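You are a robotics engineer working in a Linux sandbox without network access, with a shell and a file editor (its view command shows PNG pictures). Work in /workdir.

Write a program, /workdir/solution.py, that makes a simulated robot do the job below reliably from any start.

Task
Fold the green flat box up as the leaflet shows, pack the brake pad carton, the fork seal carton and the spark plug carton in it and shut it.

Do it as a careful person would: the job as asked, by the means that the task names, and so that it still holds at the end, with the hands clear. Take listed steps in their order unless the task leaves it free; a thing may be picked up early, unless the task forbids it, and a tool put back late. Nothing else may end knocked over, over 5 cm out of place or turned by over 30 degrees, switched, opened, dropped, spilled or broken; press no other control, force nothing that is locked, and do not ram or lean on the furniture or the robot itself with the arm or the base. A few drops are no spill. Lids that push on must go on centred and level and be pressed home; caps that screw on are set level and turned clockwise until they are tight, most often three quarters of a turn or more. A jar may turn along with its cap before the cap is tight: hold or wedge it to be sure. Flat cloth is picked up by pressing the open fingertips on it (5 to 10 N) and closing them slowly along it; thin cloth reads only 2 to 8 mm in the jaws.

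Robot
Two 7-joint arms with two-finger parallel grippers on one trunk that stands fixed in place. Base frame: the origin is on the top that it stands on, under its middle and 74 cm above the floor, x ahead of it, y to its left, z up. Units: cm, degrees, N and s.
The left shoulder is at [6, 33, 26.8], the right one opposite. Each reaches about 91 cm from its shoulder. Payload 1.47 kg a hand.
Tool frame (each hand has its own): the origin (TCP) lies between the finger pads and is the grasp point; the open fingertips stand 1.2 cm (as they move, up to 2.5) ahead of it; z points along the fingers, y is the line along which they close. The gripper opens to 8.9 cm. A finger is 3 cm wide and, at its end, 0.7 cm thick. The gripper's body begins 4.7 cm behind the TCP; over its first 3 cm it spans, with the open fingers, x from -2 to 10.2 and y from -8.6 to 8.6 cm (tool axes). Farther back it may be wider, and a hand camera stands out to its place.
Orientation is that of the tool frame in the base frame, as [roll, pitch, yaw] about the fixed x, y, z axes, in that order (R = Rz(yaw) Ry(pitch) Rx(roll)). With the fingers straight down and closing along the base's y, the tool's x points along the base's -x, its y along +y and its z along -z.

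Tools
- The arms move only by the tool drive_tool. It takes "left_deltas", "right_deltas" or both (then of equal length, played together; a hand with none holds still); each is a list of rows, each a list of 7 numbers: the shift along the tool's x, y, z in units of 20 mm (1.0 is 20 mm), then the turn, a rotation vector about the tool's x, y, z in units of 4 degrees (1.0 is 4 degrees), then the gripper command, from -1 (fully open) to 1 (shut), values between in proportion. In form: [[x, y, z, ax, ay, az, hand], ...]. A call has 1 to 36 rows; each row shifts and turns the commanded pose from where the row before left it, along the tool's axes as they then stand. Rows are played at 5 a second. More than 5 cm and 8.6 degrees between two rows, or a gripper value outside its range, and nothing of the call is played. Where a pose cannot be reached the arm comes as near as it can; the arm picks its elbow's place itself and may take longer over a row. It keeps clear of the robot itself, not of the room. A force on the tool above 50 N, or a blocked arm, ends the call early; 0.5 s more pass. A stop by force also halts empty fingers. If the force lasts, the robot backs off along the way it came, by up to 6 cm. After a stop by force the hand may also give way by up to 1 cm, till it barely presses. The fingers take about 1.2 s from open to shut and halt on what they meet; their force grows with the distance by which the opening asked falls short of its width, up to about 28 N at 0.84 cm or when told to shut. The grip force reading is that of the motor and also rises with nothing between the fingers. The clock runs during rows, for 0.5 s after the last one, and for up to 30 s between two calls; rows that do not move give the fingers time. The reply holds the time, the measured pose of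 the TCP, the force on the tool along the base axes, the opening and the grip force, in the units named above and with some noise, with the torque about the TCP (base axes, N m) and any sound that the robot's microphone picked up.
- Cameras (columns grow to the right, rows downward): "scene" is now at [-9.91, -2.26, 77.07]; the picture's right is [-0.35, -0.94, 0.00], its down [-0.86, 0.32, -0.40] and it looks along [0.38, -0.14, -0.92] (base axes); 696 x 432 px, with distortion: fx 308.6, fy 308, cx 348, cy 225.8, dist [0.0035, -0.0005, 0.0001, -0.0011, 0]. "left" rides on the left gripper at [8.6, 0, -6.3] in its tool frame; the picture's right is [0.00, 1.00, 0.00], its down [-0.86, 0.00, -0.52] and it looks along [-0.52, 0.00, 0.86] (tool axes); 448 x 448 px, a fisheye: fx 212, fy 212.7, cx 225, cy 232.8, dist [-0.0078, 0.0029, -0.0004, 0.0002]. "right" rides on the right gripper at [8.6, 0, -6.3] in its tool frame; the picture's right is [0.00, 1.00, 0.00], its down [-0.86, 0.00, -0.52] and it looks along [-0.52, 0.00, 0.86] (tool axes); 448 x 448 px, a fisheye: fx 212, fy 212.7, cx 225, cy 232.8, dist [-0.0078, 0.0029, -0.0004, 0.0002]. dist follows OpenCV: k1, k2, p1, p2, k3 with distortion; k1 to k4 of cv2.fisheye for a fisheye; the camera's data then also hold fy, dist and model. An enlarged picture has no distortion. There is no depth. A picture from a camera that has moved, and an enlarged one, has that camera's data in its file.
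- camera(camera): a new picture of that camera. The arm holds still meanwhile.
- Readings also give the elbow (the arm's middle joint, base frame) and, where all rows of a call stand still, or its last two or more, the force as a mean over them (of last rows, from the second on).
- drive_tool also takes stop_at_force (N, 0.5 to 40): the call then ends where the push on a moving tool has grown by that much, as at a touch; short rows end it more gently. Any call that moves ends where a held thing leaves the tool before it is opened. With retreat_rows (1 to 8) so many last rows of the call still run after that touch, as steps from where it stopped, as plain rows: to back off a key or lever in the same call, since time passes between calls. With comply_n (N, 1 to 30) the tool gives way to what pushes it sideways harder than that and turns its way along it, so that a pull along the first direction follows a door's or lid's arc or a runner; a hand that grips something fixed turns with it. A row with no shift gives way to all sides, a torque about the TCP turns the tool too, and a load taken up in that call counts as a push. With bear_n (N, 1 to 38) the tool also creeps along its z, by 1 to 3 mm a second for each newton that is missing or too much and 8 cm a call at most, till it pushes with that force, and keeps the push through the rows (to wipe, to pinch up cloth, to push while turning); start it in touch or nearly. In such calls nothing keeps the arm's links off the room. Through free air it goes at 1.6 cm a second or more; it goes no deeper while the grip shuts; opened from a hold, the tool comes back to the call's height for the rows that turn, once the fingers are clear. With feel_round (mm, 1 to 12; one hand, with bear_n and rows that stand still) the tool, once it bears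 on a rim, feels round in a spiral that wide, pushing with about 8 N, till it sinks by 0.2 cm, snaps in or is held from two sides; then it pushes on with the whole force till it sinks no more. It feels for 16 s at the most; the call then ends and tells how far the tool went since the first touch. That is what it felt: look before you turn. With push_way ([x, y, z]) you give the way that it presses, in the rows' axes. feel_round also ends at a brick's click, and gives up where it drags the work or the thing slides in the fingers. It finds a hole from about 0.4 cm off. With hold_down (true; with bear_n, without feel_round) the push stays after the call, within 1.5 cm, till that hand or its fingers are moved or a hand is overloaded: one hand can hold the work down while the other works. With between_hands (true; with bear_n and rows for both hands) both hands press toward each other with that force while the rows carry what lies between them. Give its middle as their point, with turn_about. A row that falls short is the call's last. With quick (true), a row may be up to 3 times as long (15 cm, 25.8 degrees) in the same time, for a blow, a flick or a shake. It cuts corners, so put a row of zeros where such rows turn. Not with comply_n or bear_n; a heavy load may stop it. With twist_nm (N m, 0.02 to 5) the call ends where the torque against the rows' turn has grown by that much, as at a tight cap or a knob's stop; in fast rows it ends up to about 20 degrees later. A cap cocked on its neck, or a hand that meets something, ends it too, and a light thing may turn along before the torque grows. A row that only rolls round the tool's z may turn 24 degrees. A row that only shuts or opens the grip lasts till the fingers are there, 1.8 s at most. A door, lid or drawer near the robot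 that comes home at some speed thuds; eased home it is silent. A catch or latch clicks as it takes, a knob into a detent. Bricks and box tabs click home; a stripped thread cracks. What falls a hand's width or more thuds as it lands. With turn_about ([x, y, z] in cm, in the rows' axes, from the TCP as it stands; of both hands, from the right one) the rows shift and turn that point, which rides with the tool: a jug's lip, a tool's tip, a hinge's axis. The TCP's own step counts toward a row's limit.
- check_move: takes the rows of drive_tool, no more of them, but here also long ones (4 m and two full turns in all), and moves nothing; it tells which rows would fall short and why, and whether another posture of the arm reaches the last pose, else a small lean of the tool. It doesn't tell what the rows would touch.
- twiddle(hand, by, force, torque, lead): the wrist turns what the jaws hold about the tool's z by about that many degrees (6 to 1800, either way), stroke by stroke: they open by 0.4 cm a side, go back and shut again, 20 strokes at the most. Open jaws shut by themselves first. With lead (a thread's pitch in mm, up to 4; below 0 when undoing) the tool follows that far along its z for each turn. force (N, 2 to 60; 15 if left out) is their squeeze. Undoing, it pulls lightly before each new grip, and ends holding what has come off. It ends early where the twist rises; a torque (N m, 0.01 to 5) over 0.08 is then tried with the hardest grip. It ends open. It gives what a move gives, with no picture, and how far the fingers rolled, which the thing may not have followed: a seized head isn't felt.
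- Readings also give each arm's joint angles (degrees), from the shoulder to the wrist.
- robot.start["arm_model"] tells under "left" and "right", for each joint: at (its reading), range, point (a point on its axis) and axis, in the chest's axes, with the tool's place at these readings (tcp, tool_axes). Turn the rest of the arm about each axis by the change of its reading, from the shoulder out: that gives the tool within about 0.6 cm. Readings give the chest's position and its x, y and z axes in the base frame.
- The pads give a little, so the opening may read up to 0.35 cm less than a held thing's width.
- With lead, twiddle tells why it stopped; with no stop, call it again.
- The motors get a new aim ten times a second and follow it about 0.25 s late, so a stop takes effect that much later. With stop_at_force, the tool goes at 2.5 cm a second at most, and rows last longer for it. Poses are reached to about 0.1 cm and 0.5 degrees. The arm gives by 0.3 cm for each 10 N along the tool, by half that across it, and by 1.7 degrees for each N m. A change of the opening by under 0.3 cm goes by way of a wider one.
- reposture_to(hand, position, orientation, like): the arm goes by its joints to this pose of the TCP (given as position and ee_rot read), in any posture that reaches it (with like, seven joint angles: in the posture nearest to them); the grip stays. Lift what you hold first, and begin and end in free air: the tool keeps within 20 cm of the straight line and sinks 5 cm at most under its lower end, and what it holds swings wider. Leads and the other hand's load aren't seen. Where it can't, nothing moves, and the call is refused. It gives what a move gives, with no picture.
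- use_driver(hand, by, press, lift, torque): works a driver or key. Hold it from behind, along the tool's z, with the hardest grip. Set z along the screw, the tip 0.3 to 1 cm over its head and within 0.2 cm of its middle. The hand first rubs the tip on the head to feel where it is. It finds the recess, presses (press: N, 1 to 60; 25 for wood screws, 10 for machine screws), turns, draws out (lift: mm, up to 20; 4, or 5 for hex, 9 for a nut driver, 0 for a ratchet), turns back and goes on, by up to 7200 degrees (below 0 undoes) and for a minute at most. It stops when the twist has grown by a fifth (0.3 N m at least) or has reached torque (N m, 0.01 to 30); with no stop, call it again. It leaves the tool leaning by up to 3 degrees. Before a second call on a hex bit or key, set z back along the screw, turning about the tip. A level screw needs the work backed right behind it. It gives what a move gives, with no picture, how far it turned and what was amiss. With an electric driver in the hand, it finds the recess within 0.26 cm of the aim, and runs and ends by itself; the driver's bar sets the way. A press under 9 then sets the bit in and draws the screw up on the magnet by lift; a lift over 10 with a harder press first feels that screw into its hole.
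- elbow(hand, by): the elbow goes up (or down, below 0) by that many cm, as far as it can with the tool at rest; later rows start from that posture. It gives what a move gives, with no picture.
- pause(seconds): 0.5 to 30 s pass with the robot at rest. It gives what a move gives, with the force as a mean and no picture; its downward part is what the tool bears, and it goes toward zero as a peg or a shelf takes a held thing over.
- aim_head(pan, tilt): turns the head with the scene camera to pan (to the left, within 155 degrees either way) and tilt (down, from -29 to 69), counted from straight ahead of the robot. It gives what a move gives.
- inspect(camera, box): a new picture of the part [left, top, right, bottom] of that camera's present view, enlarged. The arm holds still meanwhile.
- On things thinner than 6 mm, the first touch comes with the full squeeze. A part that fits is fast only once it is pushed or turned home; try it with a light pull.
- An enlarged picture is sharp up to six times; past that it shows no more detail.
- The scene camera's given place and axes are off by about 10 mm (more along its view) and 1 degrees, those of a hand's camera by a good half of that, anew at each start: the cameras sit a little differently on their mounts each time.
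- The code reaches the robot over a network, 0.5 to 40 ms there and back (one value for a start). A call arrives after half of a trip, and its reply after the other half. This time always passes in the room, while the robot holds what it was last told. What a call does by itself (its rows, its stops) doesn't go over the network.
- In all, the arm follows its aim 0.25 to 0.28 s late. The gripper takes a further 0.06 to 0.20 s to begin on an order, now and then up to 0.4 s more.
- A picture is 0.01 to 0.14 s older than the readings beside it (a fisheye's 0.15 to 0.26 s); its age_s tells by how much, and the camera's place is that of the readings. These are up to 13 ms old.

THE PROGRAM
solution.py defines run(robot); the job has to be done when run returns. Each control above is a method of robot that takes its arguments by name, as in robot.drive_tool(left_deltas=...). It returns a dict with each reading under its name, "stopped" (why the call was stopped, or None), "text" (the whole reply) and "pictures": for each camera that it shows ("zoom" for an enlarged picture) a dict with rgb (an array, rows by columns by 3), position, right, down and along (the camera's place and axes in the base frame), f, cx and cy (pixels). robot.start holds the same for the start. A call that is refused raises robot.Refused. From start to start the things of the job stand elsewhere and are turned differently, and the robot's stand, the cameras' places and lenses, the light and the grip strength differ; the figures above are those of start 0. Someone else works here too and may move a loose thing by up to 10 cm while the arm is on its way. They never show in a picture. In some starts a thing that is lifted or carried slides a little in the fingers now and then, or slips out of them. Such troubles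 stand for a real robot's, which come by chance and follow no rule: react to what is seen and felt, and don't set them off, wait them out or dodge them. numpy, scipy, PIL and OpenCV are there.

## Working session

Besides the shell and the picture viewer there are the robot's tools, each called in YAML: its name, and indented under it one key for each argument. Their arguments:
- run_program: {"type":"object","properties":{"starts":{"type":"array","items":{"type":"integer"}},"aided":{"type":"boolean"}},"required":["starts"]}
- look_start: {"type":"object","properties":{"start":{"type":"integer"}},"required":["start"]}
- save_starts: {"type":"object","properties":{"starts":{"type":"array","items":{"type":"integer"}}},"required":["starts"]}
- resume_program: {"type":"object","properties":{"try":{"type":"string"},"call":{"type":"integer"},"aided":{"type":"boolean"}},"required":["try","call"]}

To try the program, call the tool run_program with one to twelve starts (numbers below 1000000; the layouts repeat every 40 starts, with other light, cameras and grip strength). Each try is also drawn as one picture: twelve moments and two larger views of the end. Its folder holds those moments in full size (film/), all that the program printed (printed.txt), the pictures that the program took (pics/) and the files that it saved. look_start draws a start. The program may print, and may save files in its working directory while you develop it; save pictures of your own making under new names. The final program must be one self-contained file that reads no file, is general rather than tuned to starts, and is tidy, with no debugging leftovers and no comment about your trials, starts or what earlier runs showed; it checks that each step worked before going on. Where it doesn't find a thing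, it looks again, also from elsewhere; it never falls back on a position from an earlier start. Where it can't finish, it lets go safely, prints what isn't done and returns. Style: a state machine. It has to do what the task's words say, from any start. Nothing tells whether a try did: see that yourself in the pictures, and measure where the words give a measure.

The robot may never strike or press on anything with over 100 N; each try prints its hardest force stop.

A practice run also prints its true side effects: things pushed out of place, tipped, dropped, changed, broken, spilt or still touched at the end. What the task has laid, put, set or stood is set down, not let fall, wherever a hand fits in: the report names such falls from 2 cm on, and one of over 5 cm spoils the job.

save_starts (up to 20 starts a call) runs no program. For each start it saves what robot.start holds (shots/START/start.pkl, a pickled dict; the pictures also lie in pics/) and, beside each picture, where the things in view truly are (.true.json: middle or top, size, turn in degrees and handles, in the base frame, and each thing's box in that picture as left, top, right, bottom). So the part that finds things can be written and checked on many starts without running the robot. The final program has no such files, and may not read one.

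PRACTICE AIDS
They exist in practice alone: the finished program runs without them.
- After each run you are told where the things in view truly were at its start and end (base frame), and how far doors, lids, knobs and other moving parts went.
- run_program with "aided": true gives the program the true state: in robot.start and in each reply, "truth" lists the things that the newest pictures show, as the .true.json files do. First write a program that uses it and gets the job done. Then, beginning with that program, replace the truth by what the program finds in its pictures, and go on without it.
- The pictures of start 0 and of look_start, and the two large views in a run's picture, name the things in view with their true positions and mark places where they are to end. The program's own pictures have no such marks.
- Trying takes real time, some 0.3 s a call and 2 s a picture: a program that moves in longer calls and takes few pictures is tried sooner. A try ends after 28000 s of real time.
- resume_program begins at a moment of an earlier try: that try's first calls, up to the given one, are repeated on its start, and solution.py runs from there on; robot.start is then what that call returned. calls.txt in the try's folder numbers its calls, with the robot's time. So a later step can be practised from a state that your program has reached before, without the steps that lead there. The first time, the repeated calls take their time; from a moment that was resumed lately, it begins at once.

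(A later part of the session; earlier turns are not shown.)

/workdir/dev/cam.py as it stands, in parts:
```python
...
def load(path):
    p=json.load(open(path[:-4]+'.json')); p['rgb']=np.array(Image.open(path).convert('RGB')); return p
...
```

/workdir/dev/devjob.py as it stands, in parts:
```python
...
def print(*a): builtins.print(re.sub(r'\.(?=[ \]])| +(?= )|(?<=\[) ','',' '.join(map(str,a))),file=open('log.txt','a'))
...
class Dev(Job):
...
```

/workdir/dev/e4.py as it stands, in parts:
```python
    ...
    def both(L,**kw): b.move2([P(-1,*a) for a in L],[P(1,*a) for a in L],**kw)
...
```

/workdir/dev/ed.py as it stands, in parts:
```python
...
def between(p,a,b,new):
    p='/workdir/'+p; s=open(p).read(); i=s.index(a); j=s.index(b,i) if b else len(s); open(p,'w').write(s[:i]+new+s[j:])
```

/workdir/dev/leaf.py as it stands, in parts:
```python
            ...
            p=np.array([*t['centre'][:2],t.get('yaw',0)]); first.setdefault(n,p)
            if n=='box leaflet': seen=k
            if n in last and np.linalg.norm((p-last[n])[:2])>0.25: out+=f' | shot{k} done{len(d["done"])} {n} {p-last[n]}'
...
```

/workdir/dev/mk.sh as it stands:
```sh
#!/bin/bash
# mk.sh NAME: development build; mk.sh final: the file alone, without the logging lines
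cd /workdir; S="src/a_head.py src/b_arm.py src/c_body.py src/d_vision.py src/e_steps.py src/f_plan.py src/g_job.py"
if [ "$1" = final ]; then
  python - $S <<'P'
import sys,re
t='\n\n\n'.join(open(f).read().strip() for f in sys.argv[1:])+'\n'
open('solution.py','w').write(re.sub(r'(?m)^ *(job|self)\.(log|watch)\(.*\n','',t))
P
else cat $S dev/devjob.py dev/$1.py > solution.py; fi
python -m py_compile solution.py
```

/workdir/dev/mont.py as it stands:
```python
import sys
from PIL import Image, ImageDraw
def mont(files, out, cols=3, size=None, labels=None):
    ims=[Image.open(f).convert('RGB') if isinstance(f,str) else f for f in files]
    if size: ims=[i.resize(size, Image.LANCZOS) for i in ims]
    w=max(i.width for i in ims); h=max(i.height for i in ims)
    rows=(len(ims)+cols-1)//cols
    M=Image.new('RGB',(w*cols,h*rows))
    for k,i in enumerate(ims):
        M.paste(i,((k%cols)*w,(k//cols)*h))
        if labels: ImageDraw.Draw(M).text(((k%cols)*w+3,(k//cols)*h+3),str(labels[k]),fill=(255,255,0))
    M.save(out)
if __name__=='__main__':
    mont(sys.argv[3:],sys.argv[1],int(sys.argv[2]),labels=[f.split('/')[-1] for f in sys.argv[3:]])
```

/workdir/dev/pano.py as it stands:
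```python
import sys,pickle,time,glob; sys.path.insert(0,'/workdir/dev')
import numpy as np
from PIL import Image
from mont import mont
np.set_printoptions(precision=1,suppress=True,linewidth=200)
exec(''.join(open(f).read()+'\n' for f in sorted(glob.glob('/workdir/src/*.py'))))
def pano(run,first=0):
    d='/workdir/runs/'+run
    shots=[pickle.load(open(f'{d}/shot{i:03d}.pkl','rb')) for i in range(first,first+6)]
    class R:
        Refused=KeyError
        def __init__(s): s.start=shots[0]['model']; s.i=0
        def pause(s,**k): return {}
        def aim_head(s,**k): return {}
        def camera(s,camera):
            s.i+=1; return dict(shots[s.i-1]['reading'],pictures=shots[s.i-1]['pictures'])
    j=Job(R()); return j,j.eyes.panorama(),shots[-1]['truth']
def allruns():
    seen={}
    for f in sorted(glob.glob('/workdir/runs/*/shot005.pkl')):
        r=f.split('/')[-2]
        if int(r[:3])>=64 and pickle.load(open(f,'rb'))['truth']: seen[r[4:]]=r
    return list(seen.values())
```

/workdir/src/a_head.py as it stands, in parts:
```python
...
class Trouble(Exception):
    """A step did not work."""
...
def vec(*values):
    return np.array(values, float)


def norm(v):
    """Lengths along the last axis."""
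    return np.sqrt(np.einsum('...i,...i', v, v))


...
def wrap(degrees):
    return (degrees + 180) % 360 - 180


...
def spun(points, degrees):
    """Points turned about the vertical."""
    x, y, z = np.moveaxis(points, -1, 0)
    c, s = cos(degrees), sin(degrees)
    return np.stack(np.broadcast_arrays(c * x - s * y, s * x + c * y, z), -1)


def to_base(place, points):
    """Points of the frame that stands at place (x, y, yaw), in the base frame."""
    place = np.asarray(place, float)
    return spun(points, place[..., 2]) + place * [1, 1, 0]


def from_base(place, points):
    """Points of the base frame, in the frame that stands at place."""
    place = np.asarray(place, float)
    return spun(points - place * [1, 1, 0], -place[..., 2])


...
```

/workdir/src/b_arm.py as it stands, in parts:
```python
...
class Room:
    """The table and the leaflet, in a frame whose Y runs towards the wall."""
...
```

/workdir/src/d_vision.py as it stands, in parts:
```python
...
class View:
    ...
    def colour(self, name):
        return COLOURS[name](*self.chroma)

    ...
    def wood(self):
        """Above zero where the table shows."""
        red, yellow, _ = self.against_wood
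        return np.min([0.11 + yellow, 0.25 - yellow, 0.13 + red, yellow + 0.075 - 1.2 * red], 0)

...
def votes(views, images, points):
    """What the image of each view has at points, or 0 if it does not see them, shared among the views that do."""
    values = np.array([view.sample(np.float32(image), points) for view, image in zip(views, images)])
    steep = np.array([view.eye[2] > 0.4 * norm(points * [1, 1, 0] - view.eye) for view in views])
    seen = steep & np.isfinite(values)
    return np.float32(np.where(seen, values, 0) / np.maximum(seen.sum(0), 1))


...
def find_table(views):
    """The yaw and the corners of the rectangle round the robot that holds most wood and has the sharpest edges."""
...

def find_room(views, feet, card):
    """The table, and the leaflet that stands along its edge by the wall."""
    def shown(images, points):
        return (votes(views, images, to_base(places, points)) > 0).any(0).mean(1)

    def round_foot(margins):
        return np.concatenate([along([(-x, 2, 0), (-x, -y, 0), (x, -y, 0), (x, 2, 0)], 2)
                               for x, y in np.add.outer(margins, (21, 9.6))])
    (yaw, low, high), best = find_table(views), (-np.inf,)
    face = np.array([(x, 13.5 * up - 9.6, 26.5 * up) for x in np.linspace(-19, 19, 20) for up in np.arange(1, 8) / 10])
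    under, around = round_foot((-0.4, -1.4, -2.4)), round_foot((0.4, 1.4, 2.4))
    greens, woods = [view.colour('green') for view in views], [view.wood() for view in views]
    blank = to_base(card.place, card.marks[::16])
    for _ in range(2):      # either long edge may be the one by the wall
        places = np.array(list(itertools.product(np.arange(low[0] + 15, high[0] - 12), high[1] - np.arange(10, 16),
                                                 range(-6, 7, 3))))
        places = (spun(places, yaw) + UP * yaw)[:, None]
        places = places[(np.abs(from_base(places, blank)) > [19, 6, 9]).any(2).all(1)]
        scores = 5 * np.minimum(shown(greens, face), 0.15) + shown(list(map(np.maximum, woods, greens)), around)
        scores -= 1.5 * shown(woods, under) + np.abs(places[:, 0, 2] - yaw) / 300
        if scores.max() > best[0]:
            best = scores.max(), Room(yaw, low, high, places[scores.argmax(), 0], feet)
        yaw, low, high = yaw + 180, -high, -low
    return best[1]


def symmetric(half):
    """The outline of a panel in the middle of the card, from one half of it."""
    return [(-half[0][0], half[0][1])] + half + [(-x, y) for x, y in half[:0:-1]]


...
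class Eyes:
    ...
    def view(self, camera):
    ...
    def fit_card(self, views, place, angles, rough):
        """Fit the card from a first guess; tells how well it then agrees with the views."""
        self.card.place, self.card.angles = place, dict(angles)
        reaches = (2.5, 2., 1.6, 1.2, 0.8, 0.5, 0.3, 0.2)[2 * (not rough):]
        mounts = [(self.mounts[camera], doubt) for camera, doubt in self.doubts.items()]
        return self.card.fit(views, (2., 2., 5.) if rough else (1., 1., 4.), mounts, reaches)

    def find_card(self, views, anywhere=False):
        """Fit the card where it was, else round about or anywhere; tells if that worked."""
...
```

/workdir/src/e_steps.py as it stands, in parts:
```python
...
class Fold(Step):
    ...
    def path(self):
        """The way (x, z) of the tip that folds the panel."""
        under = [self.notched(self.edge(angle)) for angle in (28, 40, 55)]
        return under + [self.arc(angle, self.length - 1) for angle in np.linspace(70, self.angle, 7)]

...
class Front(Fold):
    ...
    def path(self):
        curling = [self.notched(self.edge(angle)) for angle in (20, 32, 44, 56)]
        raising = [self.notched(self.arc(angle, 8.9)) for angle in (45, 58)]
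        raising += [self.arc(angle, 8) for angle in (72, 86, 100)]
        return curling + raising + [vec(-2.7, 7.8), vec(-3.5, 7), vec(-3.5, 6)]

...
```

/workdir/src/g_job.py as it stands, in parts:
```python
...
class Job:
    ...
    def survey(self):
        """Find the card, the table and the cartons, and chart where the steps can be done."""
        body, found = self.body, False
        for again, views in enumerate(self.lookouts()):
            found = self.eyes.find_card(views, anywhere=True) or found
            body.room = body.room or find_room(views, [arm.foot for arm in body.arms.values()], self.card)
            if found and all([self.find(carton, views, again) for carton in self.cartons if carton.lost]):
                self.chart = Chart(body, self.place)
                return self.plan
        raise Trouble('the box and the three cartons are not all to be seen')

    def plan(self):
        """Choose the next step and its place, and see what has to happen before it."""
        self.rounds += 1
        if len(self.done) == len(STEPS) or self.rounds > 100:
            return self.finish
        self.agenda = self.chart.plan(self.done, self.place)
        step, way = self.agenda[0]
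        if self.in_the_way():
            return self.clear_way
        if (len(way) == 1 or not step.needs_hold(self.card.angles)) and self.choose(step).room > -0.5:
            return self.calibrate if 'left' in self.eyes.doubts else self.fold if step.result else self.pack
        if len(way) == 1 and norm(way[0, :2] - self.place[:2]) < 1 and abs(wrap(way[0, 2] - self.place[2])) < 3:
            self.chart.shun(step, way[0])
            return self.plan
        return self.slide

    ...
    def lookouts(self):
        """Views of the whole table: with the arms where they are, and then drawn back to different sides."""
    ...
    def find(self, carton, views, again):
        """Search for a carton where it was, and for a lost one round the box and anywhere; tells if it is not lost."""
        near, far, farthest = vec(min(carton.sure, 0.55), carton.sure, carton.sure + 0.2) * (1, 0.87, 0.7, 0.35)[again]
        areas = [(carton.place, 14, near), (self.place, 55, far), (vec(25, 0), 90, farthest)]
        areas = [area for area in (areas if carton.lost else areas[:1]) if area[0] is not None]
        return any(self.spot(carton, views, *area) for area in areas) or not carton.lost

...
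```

View /tmp/sheet.png

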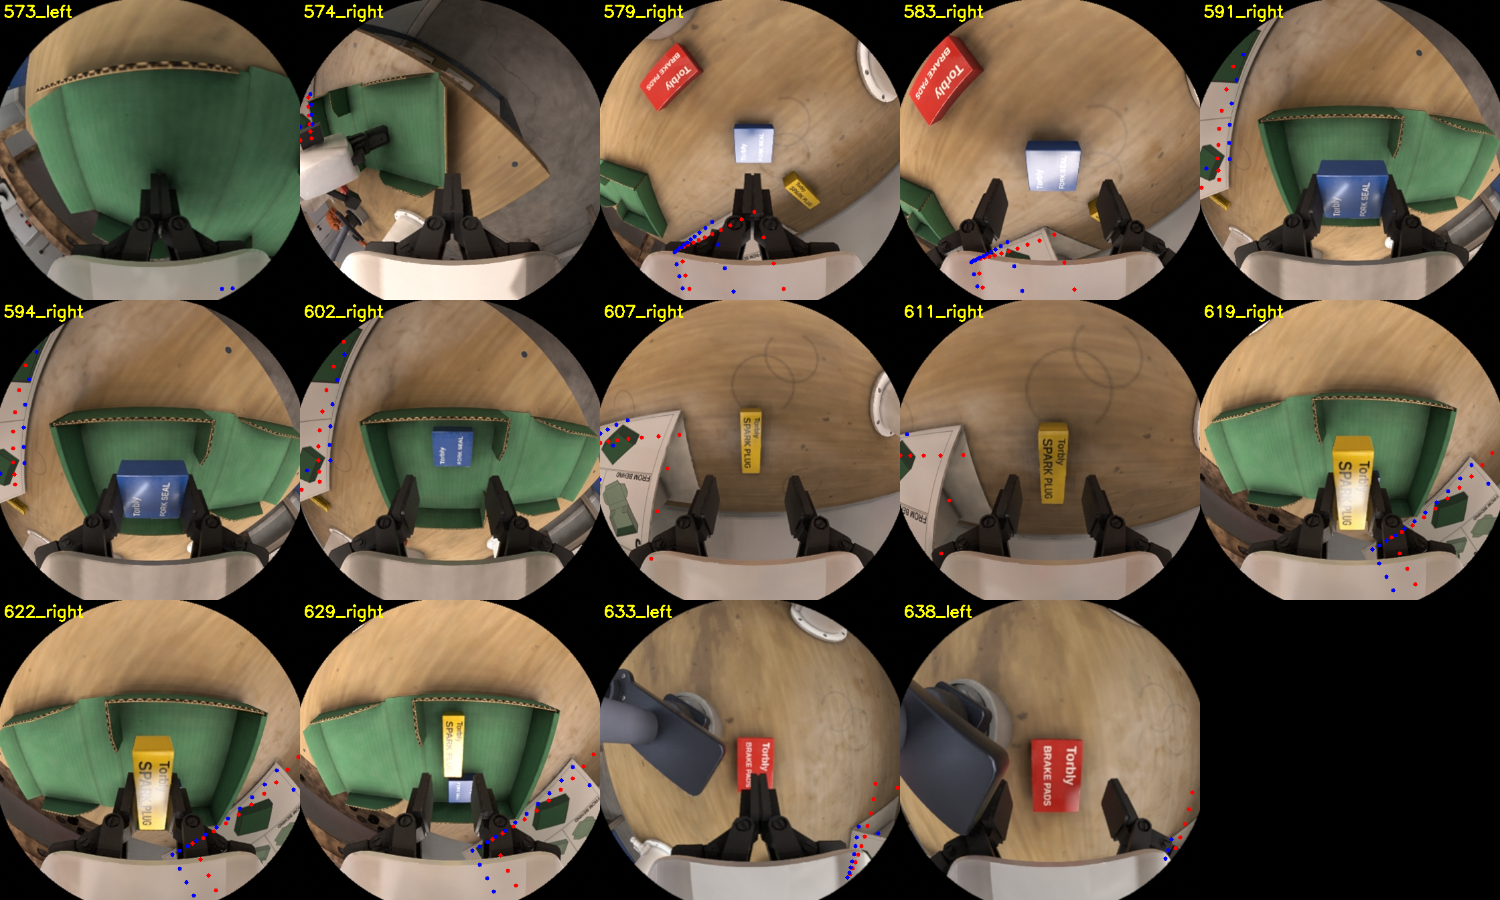

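```bash
cd /workdir && export OMP_NUM_THREADS=1 OPENBLAS_NUM_THREADS=1 && cat > /tmp/leaf3.py <<'E'
exec(open('/workdir/dev/pano.py').read())
src=open('/workdir/src/d_vision.py').read(); src=src[src.index('def find_room'):src.index('def symmetric')]
exec(src.replace('find_room','find_room2').replace('range(-6, 7, 3)','(-2, 0, 2)'))
import os
for run in allruns()[int(sys.argv[1])::2]:
    if not os.path.exists(f'/workdir/runs/{run}/survey.pkl'): continue
    S=pickle.load(open(f'/workdir/runs/{run}/survey.pkl','rb')); j,v,T=pano(run)
    for f in sorted(glob.glob(f'/workdir/runs/*{run[3:]}/shot0[0-3][05].pkl')):
        T=pickle.load(open(f,'rb'))['truth']
        if 'box leaflet' in T: break
    else: continue
    t=vec(*T['box leaflet']['centre'][:2],T['box leaflet']['yaw']); j.card.place=S['place']; find_table=lambda v:S['room'][:3]
    e=lambda p:np.r_[from_base(t,p*[1,1,0])[:2],wrap(p[2]-t[2])]
    r=find_room2(v,[],j.card)
    print(run,'true yaw',wrap(t[2]-r.yaw),'depth',round(r.high[1]-spun(t*[1,1,0],-r.yaw)[1],1),e(S['room'][3]),e(r.leaflet),flush=True)
E
time (python /tmp/leaf3.py 0 & python /tmp/leaf3.py 1; wait)
```

```text
064_start0 true yaw 0.5 depth 9.5 [ 0.3 -0.5  2.5] [-12.7  -0.4   1.5]
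065_start12 true yaw 1.0 depth 11.5 [-0.3 -0.5  2. ] [-0.3  0.5 -1. ]
064_start15 true yaw 0.0 depth 10.8 [ 0.  -0.2  0. ] [-9.  -0.2  0. ]
065_start2 true yaw 1.0 depth 9.7 [-0.3 -1.3  2. ] [ 1.7 -0.4  1. ]
065_start23 true yaw 5.0 depth 11.2 [0.5 0.2 1. ] [ 1.5  1.1 -3. ]
064_start27 true yaw 2.0 depth 12.3 [-1.1  0.3 -2. ] [-3.1  1.4 -2. ]
065_start3 true yaw -5.0 depth 14.1 [ 0.7  0.2 -1. ] [1.6 1.3 3. ]
064_start9 true yaw -2.0 depth 13.3 [-0.2  0.3  2. ] [ 1.9 -1.6  0. ]
064_start8 true yaw 0.5 depth 11.1 [ 1.2  1.1 -3.5] [ 2.2  0.1 -0.5]
065_start16 true yaw 1.0 depth 12.5 [-0.1  0.5 -1. ] [-1.1 -0.5  1. ]
065_start25 true yaw 0.0 depth 11.6 [0.4 0.6 0. ] [ 0.4 -0.4 -2. ]
065_start33 true yaw 1.0 depth 9.4 [-0.3 -0.6  5. ] [-0.3 -0.6  1. ]
065_start49 true yaw -2.0 depth 13.3 [ 1.8 -0.6 -1. ] [0.8 0.3 0. ]
068_start41 true yaw 0.0 depth 13.1 [0.  0.1 0. ] [1.  1.1 0. ]
068_start44 true yaw 0.5 depth 10.1 [ 0.4 -0.9 -0.5] [ 0.4 -1.9  1.5]
068_start45 true yaw 0.0 depth 12.8 [ 0.8 -0.2  0. ] [-0.2  0.8  0. ]
069_start46 true yaw 1.5 depth 10.8 [ 0.7 -0.2 -1.5] [ 0.7  0.8 -1.5]
068_start51 true yaw 2.0 depth 10.6 [ 2.4  0.5 -2. ] [ 2.4 -0.5  0. ]
068_start53 true yaw 3.5 depth 11.4 [ 1.1  0.3 -0.5] [-0.8  1.4 -1.5]
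068_start54 true yaw 6.0 depth 13.8 [-0.5 -0.2  0. ] [ 1.6  0.6 -4. ]
068_start59 true yaw 0.0 depth 12.2 [1.6 0.2 0. ] [-7.4  0.2 -2. ]
068_start63 true yaw 4.5 depth 11.6 [-0.9  0.6 -1.5] [ 0.1  0.6 -2.5]
068_start73 true yaw 0.5 depth 9.1 [-0.6 -0.9 -0.5] [-0.6 -0.9 -0.5]
069_start57 true yaw 2.5 depth 12.6 [-0.4 -0.4  0.5] [ 0.8  2.6 -0.5]
069_start58 true yaw 4.0 depth 12.6 [-0.1  0.6 -1. ] [ 1.1  2.6 -4. ]
069_start60 true yaw -2.0 depth 12.8 [-0.1 -0.2 -1. ] [ 2.  -1.2  0. ]
069_start61 true yaw 0.5 depth 11.0 [-0.1 -0.  -0.5] [-1.1  1.   1.5]
069_start62 true yaw 0.5 depth 10.3 [ 0.3  0.3 -0.5] [0.3 0.3 1.5]
075_start66 true yaw 1.0 depth 11.6 [ 0.3 -0.4 -1. ] [ 1.3 -0.4 -1. ]
069_start76 true yaw 0.0 depth 12.2 [1.5 0.2 0. ] [-2.5  2.2 -2. ]
069_start71 true yaw 2.0 depth 14.2 [-0.1  0.2 -2. ] [2.  2.1 0. ]
074_start69 true yaw 2.0 depth 13.3 [ 4.4 -0.9 -8. ] [ 2.4  0.2 -2. ]
074_start50 true yaw 0.0 depth 10.9 [-0.   0.9  3. ] [ 1.  -0.1  0. ]
075_start72 true yaw 0.5 depth 11.7 [-0.3 -0.3  2.5] [0.7 0.7 1.5]
074_start70 true yaw -1.0 depth 11.3 [0.5 0.3 1. ] [0.5 1.3 1. ]
075_start75 true yaw -3.0 depth 12.1 [0.3 0.1 0. ] [0.3 0.1 1. ]
074_start74 true yaw 2.0 depth 11.7 [-0.  -1.3  1. ] [ 1.1  1.7 -2. ]
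074_start78 true yaw 0.5 depth 10.1 [ 1.2  0.1 -0.5] [0.2 0.1 1.5]
074_start77 true yaw -1.5 depth 13.0 [ 0.4  0.  -1.5] [ 1.3  2.1 -0.5]
074_start79 true yaw -1.0 depth 11.9 [ 0.5 -0.1  1. ] [ 0.5 -0.1  1. ]
real	0m17.640s
user	0m32.301s
sys	0m0.751s
```

```bash
cd /workdir && export OMP_NUM_THREADS=1 OPENBLAS_NUM_THREADS=1 && grep -n -A12 "^def votes" src/d_vision.py && python - <<'E'
s=open('/tmp/leaf3.py').read()
s=s.replace(".replace('range(-6, 7, 3)','(-2, 0, 2)')",".replace('places[scores.argmax(), 0], feet)','places[scores.argmax(), 0], feet); best[1].all=places[:,0],scores')")
s=s.replace("    print(run,'true yaw',wrap(t[2]-r.yaw),'depth',round(r.high[1]-spun(t*[1,1,0],-r.yaw)[1],1),e(S['room'][3]),e(r.leaflet),flush=True)",
"    P,sc=r.all; x=from_base(t,P*[1,1,0])[:,0]; print(run[9:],e(S['room'][3]),e(r.leaflet),f'{sc.max():.2f}',*[f'({x[sc>sc.max()-d].min():.0f} {x[sc>sc.max()-d].max():.0f})' for d in (0.03,0.06,0.1)],flush=True)")
open('/tmp/leaf4.py','w').write(s)
E
(python /tmp/leaf4.py 0 & python /tmp/leaf4.py 1; wait) | sort -n
```

```text
113:def votes(views, images, points):
114-    """What the image of each view has at points, or 0 if it does not see them, shared among the views that do."""
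115-    values = np.array([view.sample(np.float32(image), points) for view, image in zip(views, images)])
116-    steep = np.array([view.eye[2] > 0.4 * norm(points * [1, 1, 0] - view.eye) for view in views])
117-    seen = steep & np.isfinite(values)
118-    return np.float32(np.where(seen, values, 0) / np.maximum(seen.sum(0), 1))
119-
120-
121-def silhouettes(views, solids, place, level, half, pitch):
122-    """How much of each cell of a grid round a place the solids hide from each view."""
123-    size = 2 * half + 1
124-    insides = np.zeros((len(views), 3 * size, 3 * size), np.float32)
125-    for (view, inside), solid in itertools.product(zip(views, insides), solids):
0 [ 0.3 -0.5  2.5] [-13.7  -0.4   5.5] 1.02 (-17 2) (-18 3) (-18 12)
2 [-0.3 -1.3  2. ] [ 1.7 -0.4  5. ] 1.18 (2 2) (1 2) (1 3)
3 [ 0.7  0.2 -1. ] [ 1.6  1.3 -1. ] 1.48 (2 2) (2 2) (1 3)
8 [ 1.2  1.1 -3.5] [ 2.2  0.1 -0.5] 1.56 (2 2) (2 2) (2 3)
9 [-0.2  0.3  2. ] [ 1.9 -1.6 -1. ] 1.61 (2 2) (2 2) (1 2)
12 [-0.3 -0.5  2. ] [-0.3  0.5 -1. ] 1.45 (-0 -0) (-0 -0) (-1 1)
15 [ 0.  -0.2  0. ] [-9.  -0.2  0. ] 1.48 (-9 -9) (-9 -9) (-9 1)
16 [-0.1  0.5 -1. ] [-1.1 -0.5  2. ] 1.44 (-2 -1) (-2 -1) (-2 -0)
23 [0.5 0.2 1. ] [ 1.5  1.1 -2. ] 1.46 (2 2) (2 2) (1 9)
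25 [0.4 0.6 0. ] [ 0.4 -0.4  0. ] 1.58 (0 0) (0 0) (0 0)
27 [-1.1  0.3 -2. ] [-3.1  1.4 -2. ] 1.38 (-3 4) (-3 4) (-3 5)
33 [-0.3 -0.6  5. ] [-0.3 -0.6  2. ] 1.36 (-0 -0) (-1 -0) (-1 1)
41 [0.  0.1 0. ] [1.  1.1 0. ] 1.48 (1 1) (1 3) (1 3)
44 [ 0.4 -0.9 -0.5] [ 0.4 -1.9  2.5] 1.44 (0 0) (-1 1) (-1 1)
45 [ 0.8 -0.2  0. ] [-0.2  0.8  0. ] 1.58 (-0 -0) (-0 1) (-0 1)
46 [ 0.7 -0.2 -1.5] [ 0.7  0.8 -1.5] 1.59 (1 1) (1 1) (-0 2)
49 [ 1.8 -0.6 -1. ] [-0.2  0.3 -1. ] 1.56 (-0 1) (-0 6) (-0 6)
50 [-0.   0.9  3. ] [ 1.  -0.1  0. ] 1.51 (1 1) (1 2) (-0 2)
51 [ 2.4  0.5 -2. ] [ 2.4  0.5 -2. ] 1.40 (2 9) (2 11) (2 15)
53 [ 1.1  0.3 -0.5] [-0.8  1.4 -0.5] 1.45 (-1 0) (-1 1) (-1 2)
54 [-0.5 -0.2  0. ] [-0.5 -0.2  0. ] 1.46 (-1 -1) (-1 4) (-1 5)
57 [-0.4 -0.4  0.5] [0.8 2.6 0.5] 1.29 (-7 2) (-7 2) (-8 3)
58 [-0.1  0.6 -1. ] [-0.1  0.6  2. ] 1.41 (-0 -0) (-1 1) (-1 2)
59 [1.6 0.2 0. ] [-7.4  0.2  0. ] 1.40 (-8 2) (-8 3) (-8 10)
60 [-0.1 -0.2 -1. ] [ 2.  -1.2 -1. ] 1.33 (1 2) (-0 2) (-0 4)
61 [-0.1 -0.  -0.5] [-1.1  1.   2.5] 1.40 (-1 -0) (-1 -0) (-2 1)
62 [ 0.3  0.3 -0.5] [0.3 0.3 2.5] 1.20 (0 12) (0 12) (-1 12)
63 [-0.9  0.6 -1.5] [ 8.1 -0.1 -1.5] 1.40 (0 9) (-6 11) (-6 11)
66 [ 0.3 -0.4 -1. ] [ 1.3 -0.4 -1. ] 1.40 (1 1) (0 1) (0 1)
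69 [ 4.4 -0.9 -8. ] [ 2.4  0.2 -2. ] 0.97 (1 3) (0 10) (-8 10)
70 [0.5 0.3 1. ] [0.5 1.3 1. ] 1.27 (1 1) (1 1) (1 2)
71 [-0.1  0.2 -2. ] [2.  2.1 1. ] 1.47 (2 2) (2 2) (1 3)
72 [-0.3 -0.3  2.5] [0.7 0.7 2.5] 1.46 (-0 2) (-0 2) (-1 2)
73 [-0.6 -0.9 -0.5] [-0.6 -0.9 -0.5] 1.07 (-1 0) (-2 0) (-2 0)
74 [-0.  -1.3  1. ] [0.1 1.7 4. ] 1.31 (0 0) (-1 1) (-1 1)
75 [0.3 0.1 0. ] [0.3 0.1 0. ] 1.46 (-1 0) (-1 1) (-1 1)
76 [1.5 0.2 0. ] [1.5 2.2 3. ] 1.30 (-2 2) (-7 4) (-9 4)
77 [ 0.4  0.  -1.5] [1.3 2.1 1.5] 1.50 (1 1) (0 1) (0 2)
78 [ 1.2  0.1 -0.5] [ 0.2  0.1 -3.5] 1.15 (0 0) (0 0) (-1 1)
79 [ 0.5 -0.1  1. ] [ 0.5 -0.1  1. ] 1.44 (-0 1) (-1 1) (-1 3)
```

```bash
cd /workdir && export OMP_NUM_THREADS=1 OPENBLAS_NUM_THREADS=1 && cat > /tmp/leaf5.py <<'E'
exec(open('/workdir/dev/pano.py').read())
src=open('/workdir/src/d_vision.py').read(); src=src[src.index('def find_room'):src.index('def symmetric')]
src=src.replace('places[scores.argmax(), 0], feet)','places[scores.argmax(), 0], feet); best[1].all=places[:,0],scores')
a="        if scores.max() > best[0]:"
ends="np.array(list(itertools.product((-23.5, -22.5, -21.5, 21.5, 22.5, 23.5), range(-9, 2, 2), [0])))"
V=[src]+[src.replace(a,f"        scores += {w} * (shown(woods, {ends}) - {u} * shown(woods, {ends} * [0.865, 1, 1]))\n"+a) for w,u in ((0.7,1),(1.5,1))]
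F=[]
for s in V: exec(s); F.append(find_room)
import os
for run in allruns()[int(sys.argv[1])::2]:
    if not os.path.exists(f'/workdir/runs/{run}/survey.pkl'): continue
    S=pickle.load(open(f'/workdir/runs/{run}/survey.pkl','rb')); j,v,T=pano(run)
    for f in sorted(glob.glob(f'/workdir/runs/*{run[3:]}/shot0[0-3][05].pkl')):
        T=pickle.load(open(f,'rb'))['truth']
        if 'box leaflet' in T: break
    else: continue
    t=vec(*T['box leaflet']['centre'][:2],T['box leaflet']['yaw']); j.card.place=S['place']; find_table=lambda v:S['room'][:3]
    e=lambda p:np.r_[from_base(t,p*[1,1,0])[:2],wrap(p[2]-t[2])]
    out=f'{run[9:]:3s} raw '+' '.join(f'{e(f(v,[],j.card).leaflet)[0]:3.0f}' for f in F)
    j.eyes.fit_card(v,S['place'],j.card.angles,True)
    for f in F:
        r=f(v,[],j.card); P,sc=r.all; x=from_base(t,P*[1,1,0])[:,0]; k=sc>sc.max()-0.06
        out+=' | %4.1f %4.1f %2.0f'%tuple(e(r.leaflet))+f' ({x[k].min():2.0f} {x[k].max():2.0f})'
    print(out,flush=True)
E
(python /tmp/leaf5.py 0 & python /tmp/leaf5.py 1; wait) | sort -n
```

```text
0   raw -14   1   1 |  0.3 -0.5  2 ( 0  0) |  0.3 -0.5 -0 ( 0  0) |  0.3 -0.5 -0 ( 0  0)
2   raw   2   2   2 | -0.3 -1.3  2 (-0 -0) | -0.3 -1.3  2 (-0 -0) | -0.3 -0.3 -1 (-0 -0)
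3   raw   2   2   2 |  0.7  0.2 -1 ( 1  2) |  0.7  0.2 -1 ( 1  1) |  0.7  0.2 -1 ( 1  1)
8   raw   2   2   2 |  1.2  1.1 -0 ( 0  1) |  0.2  1.1 -0 ( 0  1) |  0.2  1.1 -0 ( 0  0)
9   raw   2   2   2 | -0.2  0.3  2 (-0  1) | -0.2  0.3  2 (-0 -0) | -0.2  0.3  2 (-0 -0)
12  raw  -0  -0  -0 | -0.3 -0.5  2 (-0 -0) | -0.3 -0.5  2 (-0 -0) | -0.3  0.5 -1 (-0 -0)
15  raw  -9  -9  -9 |  0.0 -0.2  0 (-9  2) | -9.0  0.8  0 (-9 -9) | -9.0  0.8  0 (-9 -9)
16  raw  -1  -1  -1 | -0.1  0.5 -1 (-0 -0) | -0.1  0.5 -1 (-0 -0) | -0.1  0.5 -1 (-0 -0)
23  raw   2   2   2 |  0.5  0.2  1 ( 0  0) |  0.5  0.2  1 ( 0  0) |  0.5  0.2  1 ( 0  0)
25  raw   0   0   0 |  0.4 -0.4 -3 ( 0  0) |  0.4 -0.4 -3 ( 0  0) |  0.4 -0.4 -3 ( 0  0)
27  raw  -3  -3  -3 | -1.1  0.3 -2 (-2 -0) | -2.1 -0.6  1 (-2 -1) | -2.1 -0.6  1 (-2 -2)
33  raw  -0  -0  -0 | -0.3 -0.6  5 (-0  1) | -0.3 -0.6  5 (-0 -0) | -0.3 -0.6  5 (-0 -0)
41  raw   1   1   1 |  0.0  0.1  0 ( 0  1) |  0.0  0.1  0 ( 0  0) |  0.0  0.1  0 ( 0  0)
44  raw   0   0   0 | -0.6  0.1  2 (-1  0) |  0.4  0.1 -4 (-1  0) |  0.4  0.1 -4 (-1  0)
45  raw  -0  -0  -0 |  0.8 -0.2  0 (-0  2) |  0.8 -0.2  0 ( 1  2) |  0.8  0.8 -3 ( 1  1)
46  raw   1   1   1 | -0.3 -0.2 -2 (-0  2) | -0.3 -0.2 -2 (-0  1) | -0.3 -0.2 -2 (-0 -0)
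49  raw  -0  -0  -0 |  1.8 -0.6 -1 (-0  4) | -0.2 -0.7 -1 (-0 -0) | -0.2 -0.7 -1 (-0 -0)
50  raw   1   1   1 | -0.0  0.9  3 (-0  1) | -0.0  0.9  0 (-0 -0) | -0.0  0.9  0 (-0 -0)
51  raw   2   2   2 |  0.4  0.6  1 ( 0  0) |  0.4  0.6  1 ( 0  0) |  0.4  0.6  1 ( 0  0)
53  raw  -1  -1  -1 |  0.1  0.4 -0 ( 0  1) |  0.1  0.4 -0 ( 0  0) |  0.1  0.4 -0 ( 0  0)
54  raw  -1   1   1 | -0.5 -0.2  0 (-1  1) |  0.5 -0.3  0 ( 0  1) |  0.5 -0.3  0 ( 0  1)
57  raw   1   1   2 | -0.4 -0.4  0 (-0  1) | -0.4 -0.4  0 (-0 -0) | -0.4 -0.4  0 (-0 -0)
58  raw  -0  -0  -0 | -0.1  0.6 -1 (-0 -0) | -0.1  0.6 -1 (-0 -0) | -0.1  0.6 -1 (-0 -0)
59  raw  -7  -7  -7 |  1.6  0.2  0 (-8  3) | -8.4  1.2  0 (-8 -7) | -8.4  1.2  0 (-8 -7)
60  raw   2   1   1 | -0.1 -0.2 -1 (-0 -0) | -0.1 -0.2 -1 (-0 -0) | -0.1 -0.2 -1 (-0 -0)
61  raw  -1  -1  -1 | -0.1 -0.0 -0 (-0 -0) | -0.1 -0.0 -0 (-0 -0) | -0.1 -0.0 -0 (-0 -0)
62  raw   0   1   1 |  0.3  0.3 -0 ( 0  1) |  0.3  0.3 -0 ( 0  0) |  0.3  0.3 -0 ( 0  0)
63  raw   8   0   0 | -0.9  0.6 -2 (-5 11) | -0.9  0.6 -2 (-1  0) | -0.9 -0.4 -4 (-1 -1)
66  raw   1   1   1 |  0.3 -0.4 -1 ( 0  0) |  0.3 -0.4 -1 ( 0  0) |  0.3 -0.4 -1 ( 0  0)
69  raw   2   2   2 |  4.4 -0.9 -8 ( 2  4) |  4.4 -0.9 -8 ( 2  4) |  2.4 -0.8 -2 ( 2  4)
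70  raw   1   1   1 |  0.5  0.3  1 ( 1  1) |  0.5  0.3  1 ( 1  1) |  0.5  0.3  1 ( 1  1)
71  raw   2   2   2 | -0.1  0.2 -2 (-0  1) | -0.1  0.2 -2 (-0 -0) | -0.1  0.2 -2 (-0 -0)
72  raw   1   1  -0 | -0.3 -0.3  2 (-0  1) | -0.3 -0.3  2 (-0  1) | -0.3 -0.3 -0 (-0 -0)
73  raw  -1  -1  -1 | -0.6 -0.9 -0 (-1 -1) | -0.6 -0.9 -0 (-1 -1) | -0.6 -0.9 -0 (-1 -1)
74  raw   0   0   0 | -0.0 -1.3  1 (-0  1) |  0.0 -0.3 -2 (-0  0) |  0.0 -0.3 -2 ( 0  0)
75  raw   0   0   0 |  0.3  0.1  0 ( 0  0) |  0.3  0.1  0 ( 0  0) |  0.3  0.1  0 ( 0  0)
76  raw   1  -2  -2 |  1.5  0.2  0 (-9  6) | -8.5  0.2  0 (-9 -8) | -9.5 -0.8  6 (-9 -6)
77  raw   1   1   1 |  0.4  0.0 -2 ( 0  0) |  0.4  0.0 -2 ( 0  0) |  0.4  1.0 -2 ( 0  0)
78  raw   0   0   0 |  1.2  0.1 -0 ( 0  1) |  0.2  0.1 -0 ( 0  1) |  0.2  0.1 -0 ( 0  0)
79  raw   1  -0  -0 |  0.5 -0.1  1 (-0  3) | -0.5 -0.1  1 (-0  1) | -0.5 -0.1  1 (-0 -0)
```

```bash
cd /workdir && export OMP_NUM_THREADS=1 OPENBLAS_NUM_THREADS=1 && cat > /tmp/leaf6.py <<'E'
exec(open('/workdir/dev/pano.py').read())
ims=[]
for run in ('068_start59',):
    S=pickle.load(open(f'/workdir/runs/{run}/survey.pkl','rb')); j,v,T=pano(run); print(S['room'])
    d=pickle.load(open(f'/workdir/runs/{run}/shot005.pkl','rb')); im=d['pictures']['scene']['rgb'][...,::-1].copy(); w=im.copy()
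    w[v[5].wood()>0]=(0,0,255); w[~np.isfinite(v[5].open)]//=3
    ims.append(np.hstack([im,w]))
cv2.imwrite('/tmp/sheet.png',np.vstack(ims))
E
python /tmp/leaf6.py
```

```text
(np.float64(90.0), array([-110.5,  -51.5]), array([47.5, 28.5]), array([-16.5,  23.5,  90. ]))
```

View /tmp/sheet.png

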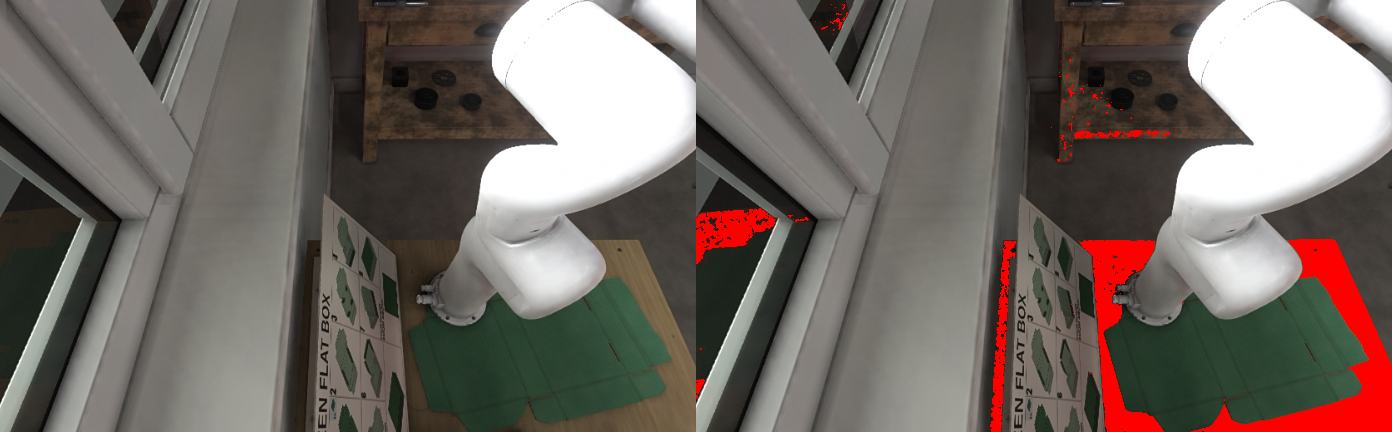

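```bash
cd /workdir && export OMP_NUM_THREADS=1 OPENBLAS_NUM_THREADS=1 && grep -n -A10 "def wood" src/d_vision.py && python - <<'E'
s=open('/tmp/leaf5.py').read()
i=s.index('V=[src]'); k=s.index('F=[]')
s=s[:i]+'''V=[src.replace(a,f"        scores -= {w} * ((votes(views, woods, to_base(places, {ends})).sum(0) < -{u}).mean(1) + shown(woods, {ends} * [0.865, 1, 1]))\\n"+a) for w,u in ((0.7,0),(1.5,0))]
'''+s[k:]
open('/tmp/leaf5b.py','w').write(s)
E
(python /tmp/leaf5b.py 0 & python /tmp/leaf5b.py 1; wait) | sort -n
```

```text
86:    def wood(self):
87-        """Above zero where the table shows."""
88-        red, yellow, _ = self.against_wood
89-        return np.min([0.11 + yellow, 0.25 - yellow, 0.13 + red, yellow + 0.075 - 1.2 * red], 0)
90-
91-    def evidence(self, name):
92-        """1 for a colour and -1 for others; print tells little, and the glossy cartons glare more than the table."""
93-        rgb, shown = self.picture['rgb'], self.colour(name) > 0
94-        if name == 'yellow':    # where it glares, it is only a little yellower than the wood, but brighter
95-            red, yellow, bright = self.against_wood
96-            pale = (yellow > np.maximum(2 * red + 0.09, -0.08)) & (red < -0.02) & (self.chroma[0] > 0.01)
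0   raw   8   8 |  0.3 -0.5 -0 ( 0  0) |  0.3 -0.5 -0 ( 0  6)
2   raw   2 -108 | -0.3 -0.3 -1 (-0 -0) | -0.3 -0.3 -1 (-0 -0)
3   raw   2   2 |  0.7  0.2 -1 ( 1  1) |  0.7  0.2 -1 ( 1  1)
8   raw   2   2 |  0.2  1.1 -0 ( 0  1) |  0.2  1.1 -0 ( 0  0)
9   raw   2   1 | -0.2  0.3  2 (-0 -0) | -0.2  0.3  2 (-0 -0)
12  raw  -0  -0 | -0.3 -0.5  2 (-0 -0) | -0.3  0.5 -1 (-0 -0)
15  raw   1   1 |  2.0 -0.2  0 ( 0  2) |  2.0 -0.2  0 ( 2  2)
16  raw  -1   4 | -0.1 -0.5  2 (-0  1) | -0.1 -0.5  5 (-0  1)
23  raw   2   2 |  0.5  0.2 -2 ( 0  0) |  0.5  0.2 -2 ( 0  0)
25  raw   0   0 |  0.4  0.6  0 (-1  0) |  0.4  0.6  0 (-1  0)
27  raw  -2  -2 | -2.1 -0.6  1 (-2 -1) | -2.1 -0.6  1 (-2 -2)
33  raw  -0  -0 | -0.3 -0.6  2 (-0 -0) | -0.3 -0.6  2 (-0 -0)
41  raw   1   1 |  0.0  0.1  0 ( 0  0) |  0.0  0.1  0 ( 0  0)
44  raw   0   0 | -0.6  0.1  2 (-1  0) | -0.6  0.1  2 (-1  0)
45  raw  -0  -0 |  0.8  0.8 -3 (-0  1) | -0.2  0.8  3 (-0  1)
46  raw   1  -0 | -0.3 -0.2 -2 (-0 -0) | -0.3 -0.2 -2 (-0 -0)
49  raw  -0  -0 | -0.2 -0.7 -1 (-0 -0) | -0.2 -0.7 -1 (-0 -0)
50  raw   1   1 | -0.0  0.9  0 (-0 -0) | -0.0  0.9  0 (-0 -0)
51  raw   2   2 |  0.4  0.6  1 ( 0  0) |  0.4  0.6 -2 ( 0  0)
53  raw  -1  -1 |  0.1  0.4 -0 ( 0  0) |  0.1  0.4 -0 ( 0  0)
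54  raw   1   1 |  0.5 -0.3  0 ( 0  1) |  0.5 -0.3  0 ( 0  1)
57  raw   1   1 | -0.4 -0.4  0 (-0 -0) | -0.4 -0.4  0 (-0 -0)
58  raw  -0  -0 | -0.1  0.6 -1 (-0 -0) | -0.1  0.6 -1 (-0 -0)
59  raw   1   1 |  1.6  0.2  0 (-0  3) |  1.6  0.2  0 ( 1  2)
60  raw  -0  -0 | -0.1 -0.2 -1 (-0 -0) | -0.1 -0.2 -1 (-0 -0)
61  raw  -1  -1 | -0.1 -0.0 -0 (-0 -0) | -0.1 -0.0 -0 (-0 -0)
62  raw   0   0 |  0.3  0.3 -0 ( 0  0) |  0.3  0.3 -0 ( 0  0)
63  raw   0   0 | -0.9  0.6  2 (-1  9) | -0.9  0.6  2 (-1 -1)
66  raw   1   0 |  0.3 -0.4 -1 ( 0  0) |  0.4  1.6 -4 ( 0  0)
69  raw  -6 -64 |  4.4 -0.9 -8 (-6  4) | -63.5 -54.6 172 (-64 -63)
70  raw   1   1 |  0.5  0.3  1 ( 1  1) |  0.5  0.3  1 ( 1  1)
71  raw   2   2 | -0.1  0.2 -2 (-0 -0) | -0.1  0.2 -2 (-0 -0)
72  raw  -0  -0 | -0.3 -0.3  2 (-0 -0) | -0.3 -0.3 -0 (-0 -0)
73  raw  -1  -1 | -0.6 -0.9 -0 (-1 -1) | -0.6 -0.9 -0 (-1 -1)
74  raw   0   0 |  0.0 -0.3 -2 ( 0  0) |  0.0 -0.3 -2 ( 0  0)
75  raw  -1  -1 |  0.3  0.1  0 ( 0  0) |  0.3  0.1  0 ( 0  0)
76  raw  -2  -4 |  1.5  0.2  3 ( 0  2) |  1.5  0.2  3 ( 2  2)
77  raw   1   1 |  0.4  0.0 -2 ( 0  0) |  0.4  0.0 -2 ( 0  0)
78  raw   0   0 |  0.2  0.1 -0 ( 0  1) |  0.2  0.1 -0 ( 0  0)
79  raw  -0  -0 | -0.5 -0.1  1 (-0  1) | -0.5 -0.1  1 (-0 -0)
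```

```bash
cd /workdir && export OMP_NUM_THREADS=1 OPENBLAS_NUM_THREADS=1 && python - <<'E'
import sys; sys.path.insert(0,'dev'); from ed import *
sub('src/d_vision.py',[
('''def find_room(views, feet, card):
    """The table, and the leaflet that stands along its edge by the wall."""''','''def find_room(views, table, feet, card):
    """How plainly the leaflet shows along the table's edge by the wall, and the room with both."""'''),
("(yaw, low, high), best = find_table(views), (-np.inf,)","(yaw, low, high), best = table, (-np.inf,)"),
("    greens, woods = [view.colour('green')","    ends = np.array(list(itertools.product((-23.5, -22.5, -21.5, 21.5, 22.5, 23.5), range(-9, 2, 2), [0])))\n    greens, woods = [view.colour('green')"),
('''            best = scores.max(), Room(yaw, low, high, places[scores.argmax(), 0], feet)
''','''            doubts = (votes(views, woods, to_base(places, ends)).sum(0) < 0).mean(1) + shown(woods, ends * [0.87, 1, 1])
            doubts[norm(places[:, 0, :2] - places[scores.argmax(), 0, :2]) > 15] = np.inf
            best = scores.max(), Room(yaw, low, high, places[(scores - 0.8 * doubts).argmax(), 0], feet)
'''),
("        yaw, low, high = yaw + 180, -high, -low\n    return best[1]","        yaw, low, high = yaw + 180, -high, -low\n    return best")])
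between('src/g_job.py',"        body, found = self.body, False\n","    def plan(self):",'''        body, found, table, seen, plain = self.body, False, None, [], 0.
        for again, views in enumerate(self.lookouts()):
            found = self.eyes.find_card(views, anywhere=True) or found
            table, seen = table or find_table(views), seen + views
            if again < 2:
                plain, body.room = find_room(seen, table, [arm.foot for arm in body.arms.values()], self.card)
            spotted = found and all([self.find(carton, views, again) for carton in self.cartons if carton.lost])
            if spotted and (plain > 1.3 or again):
                self.chart = Chart(body, self.place)
                return self.plan
        raise Trouble('the box, the leaflet and the three cartons are not all to be seen')

''')
E
cat > dev/surv.py <<'E'
_fr=find_room
def find_room(*a):
    r=_fr(*a); t=JOB.T.get('box leaflet'); print('ROOM',round(r[0],2),r[1].leaflet,t and (t['centre'],t['yaw'])); return r
def run(robot):
    import traceback
    try:
        global Chart
        Chart=lambda *a:1
        j=Dev(robot); j.survey()
    except Exception: print(traceback.format_exc()); raise
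E
bash dev/mk.sh surv; awk 'length>120' src/*.py
```

```text
(no output)
```

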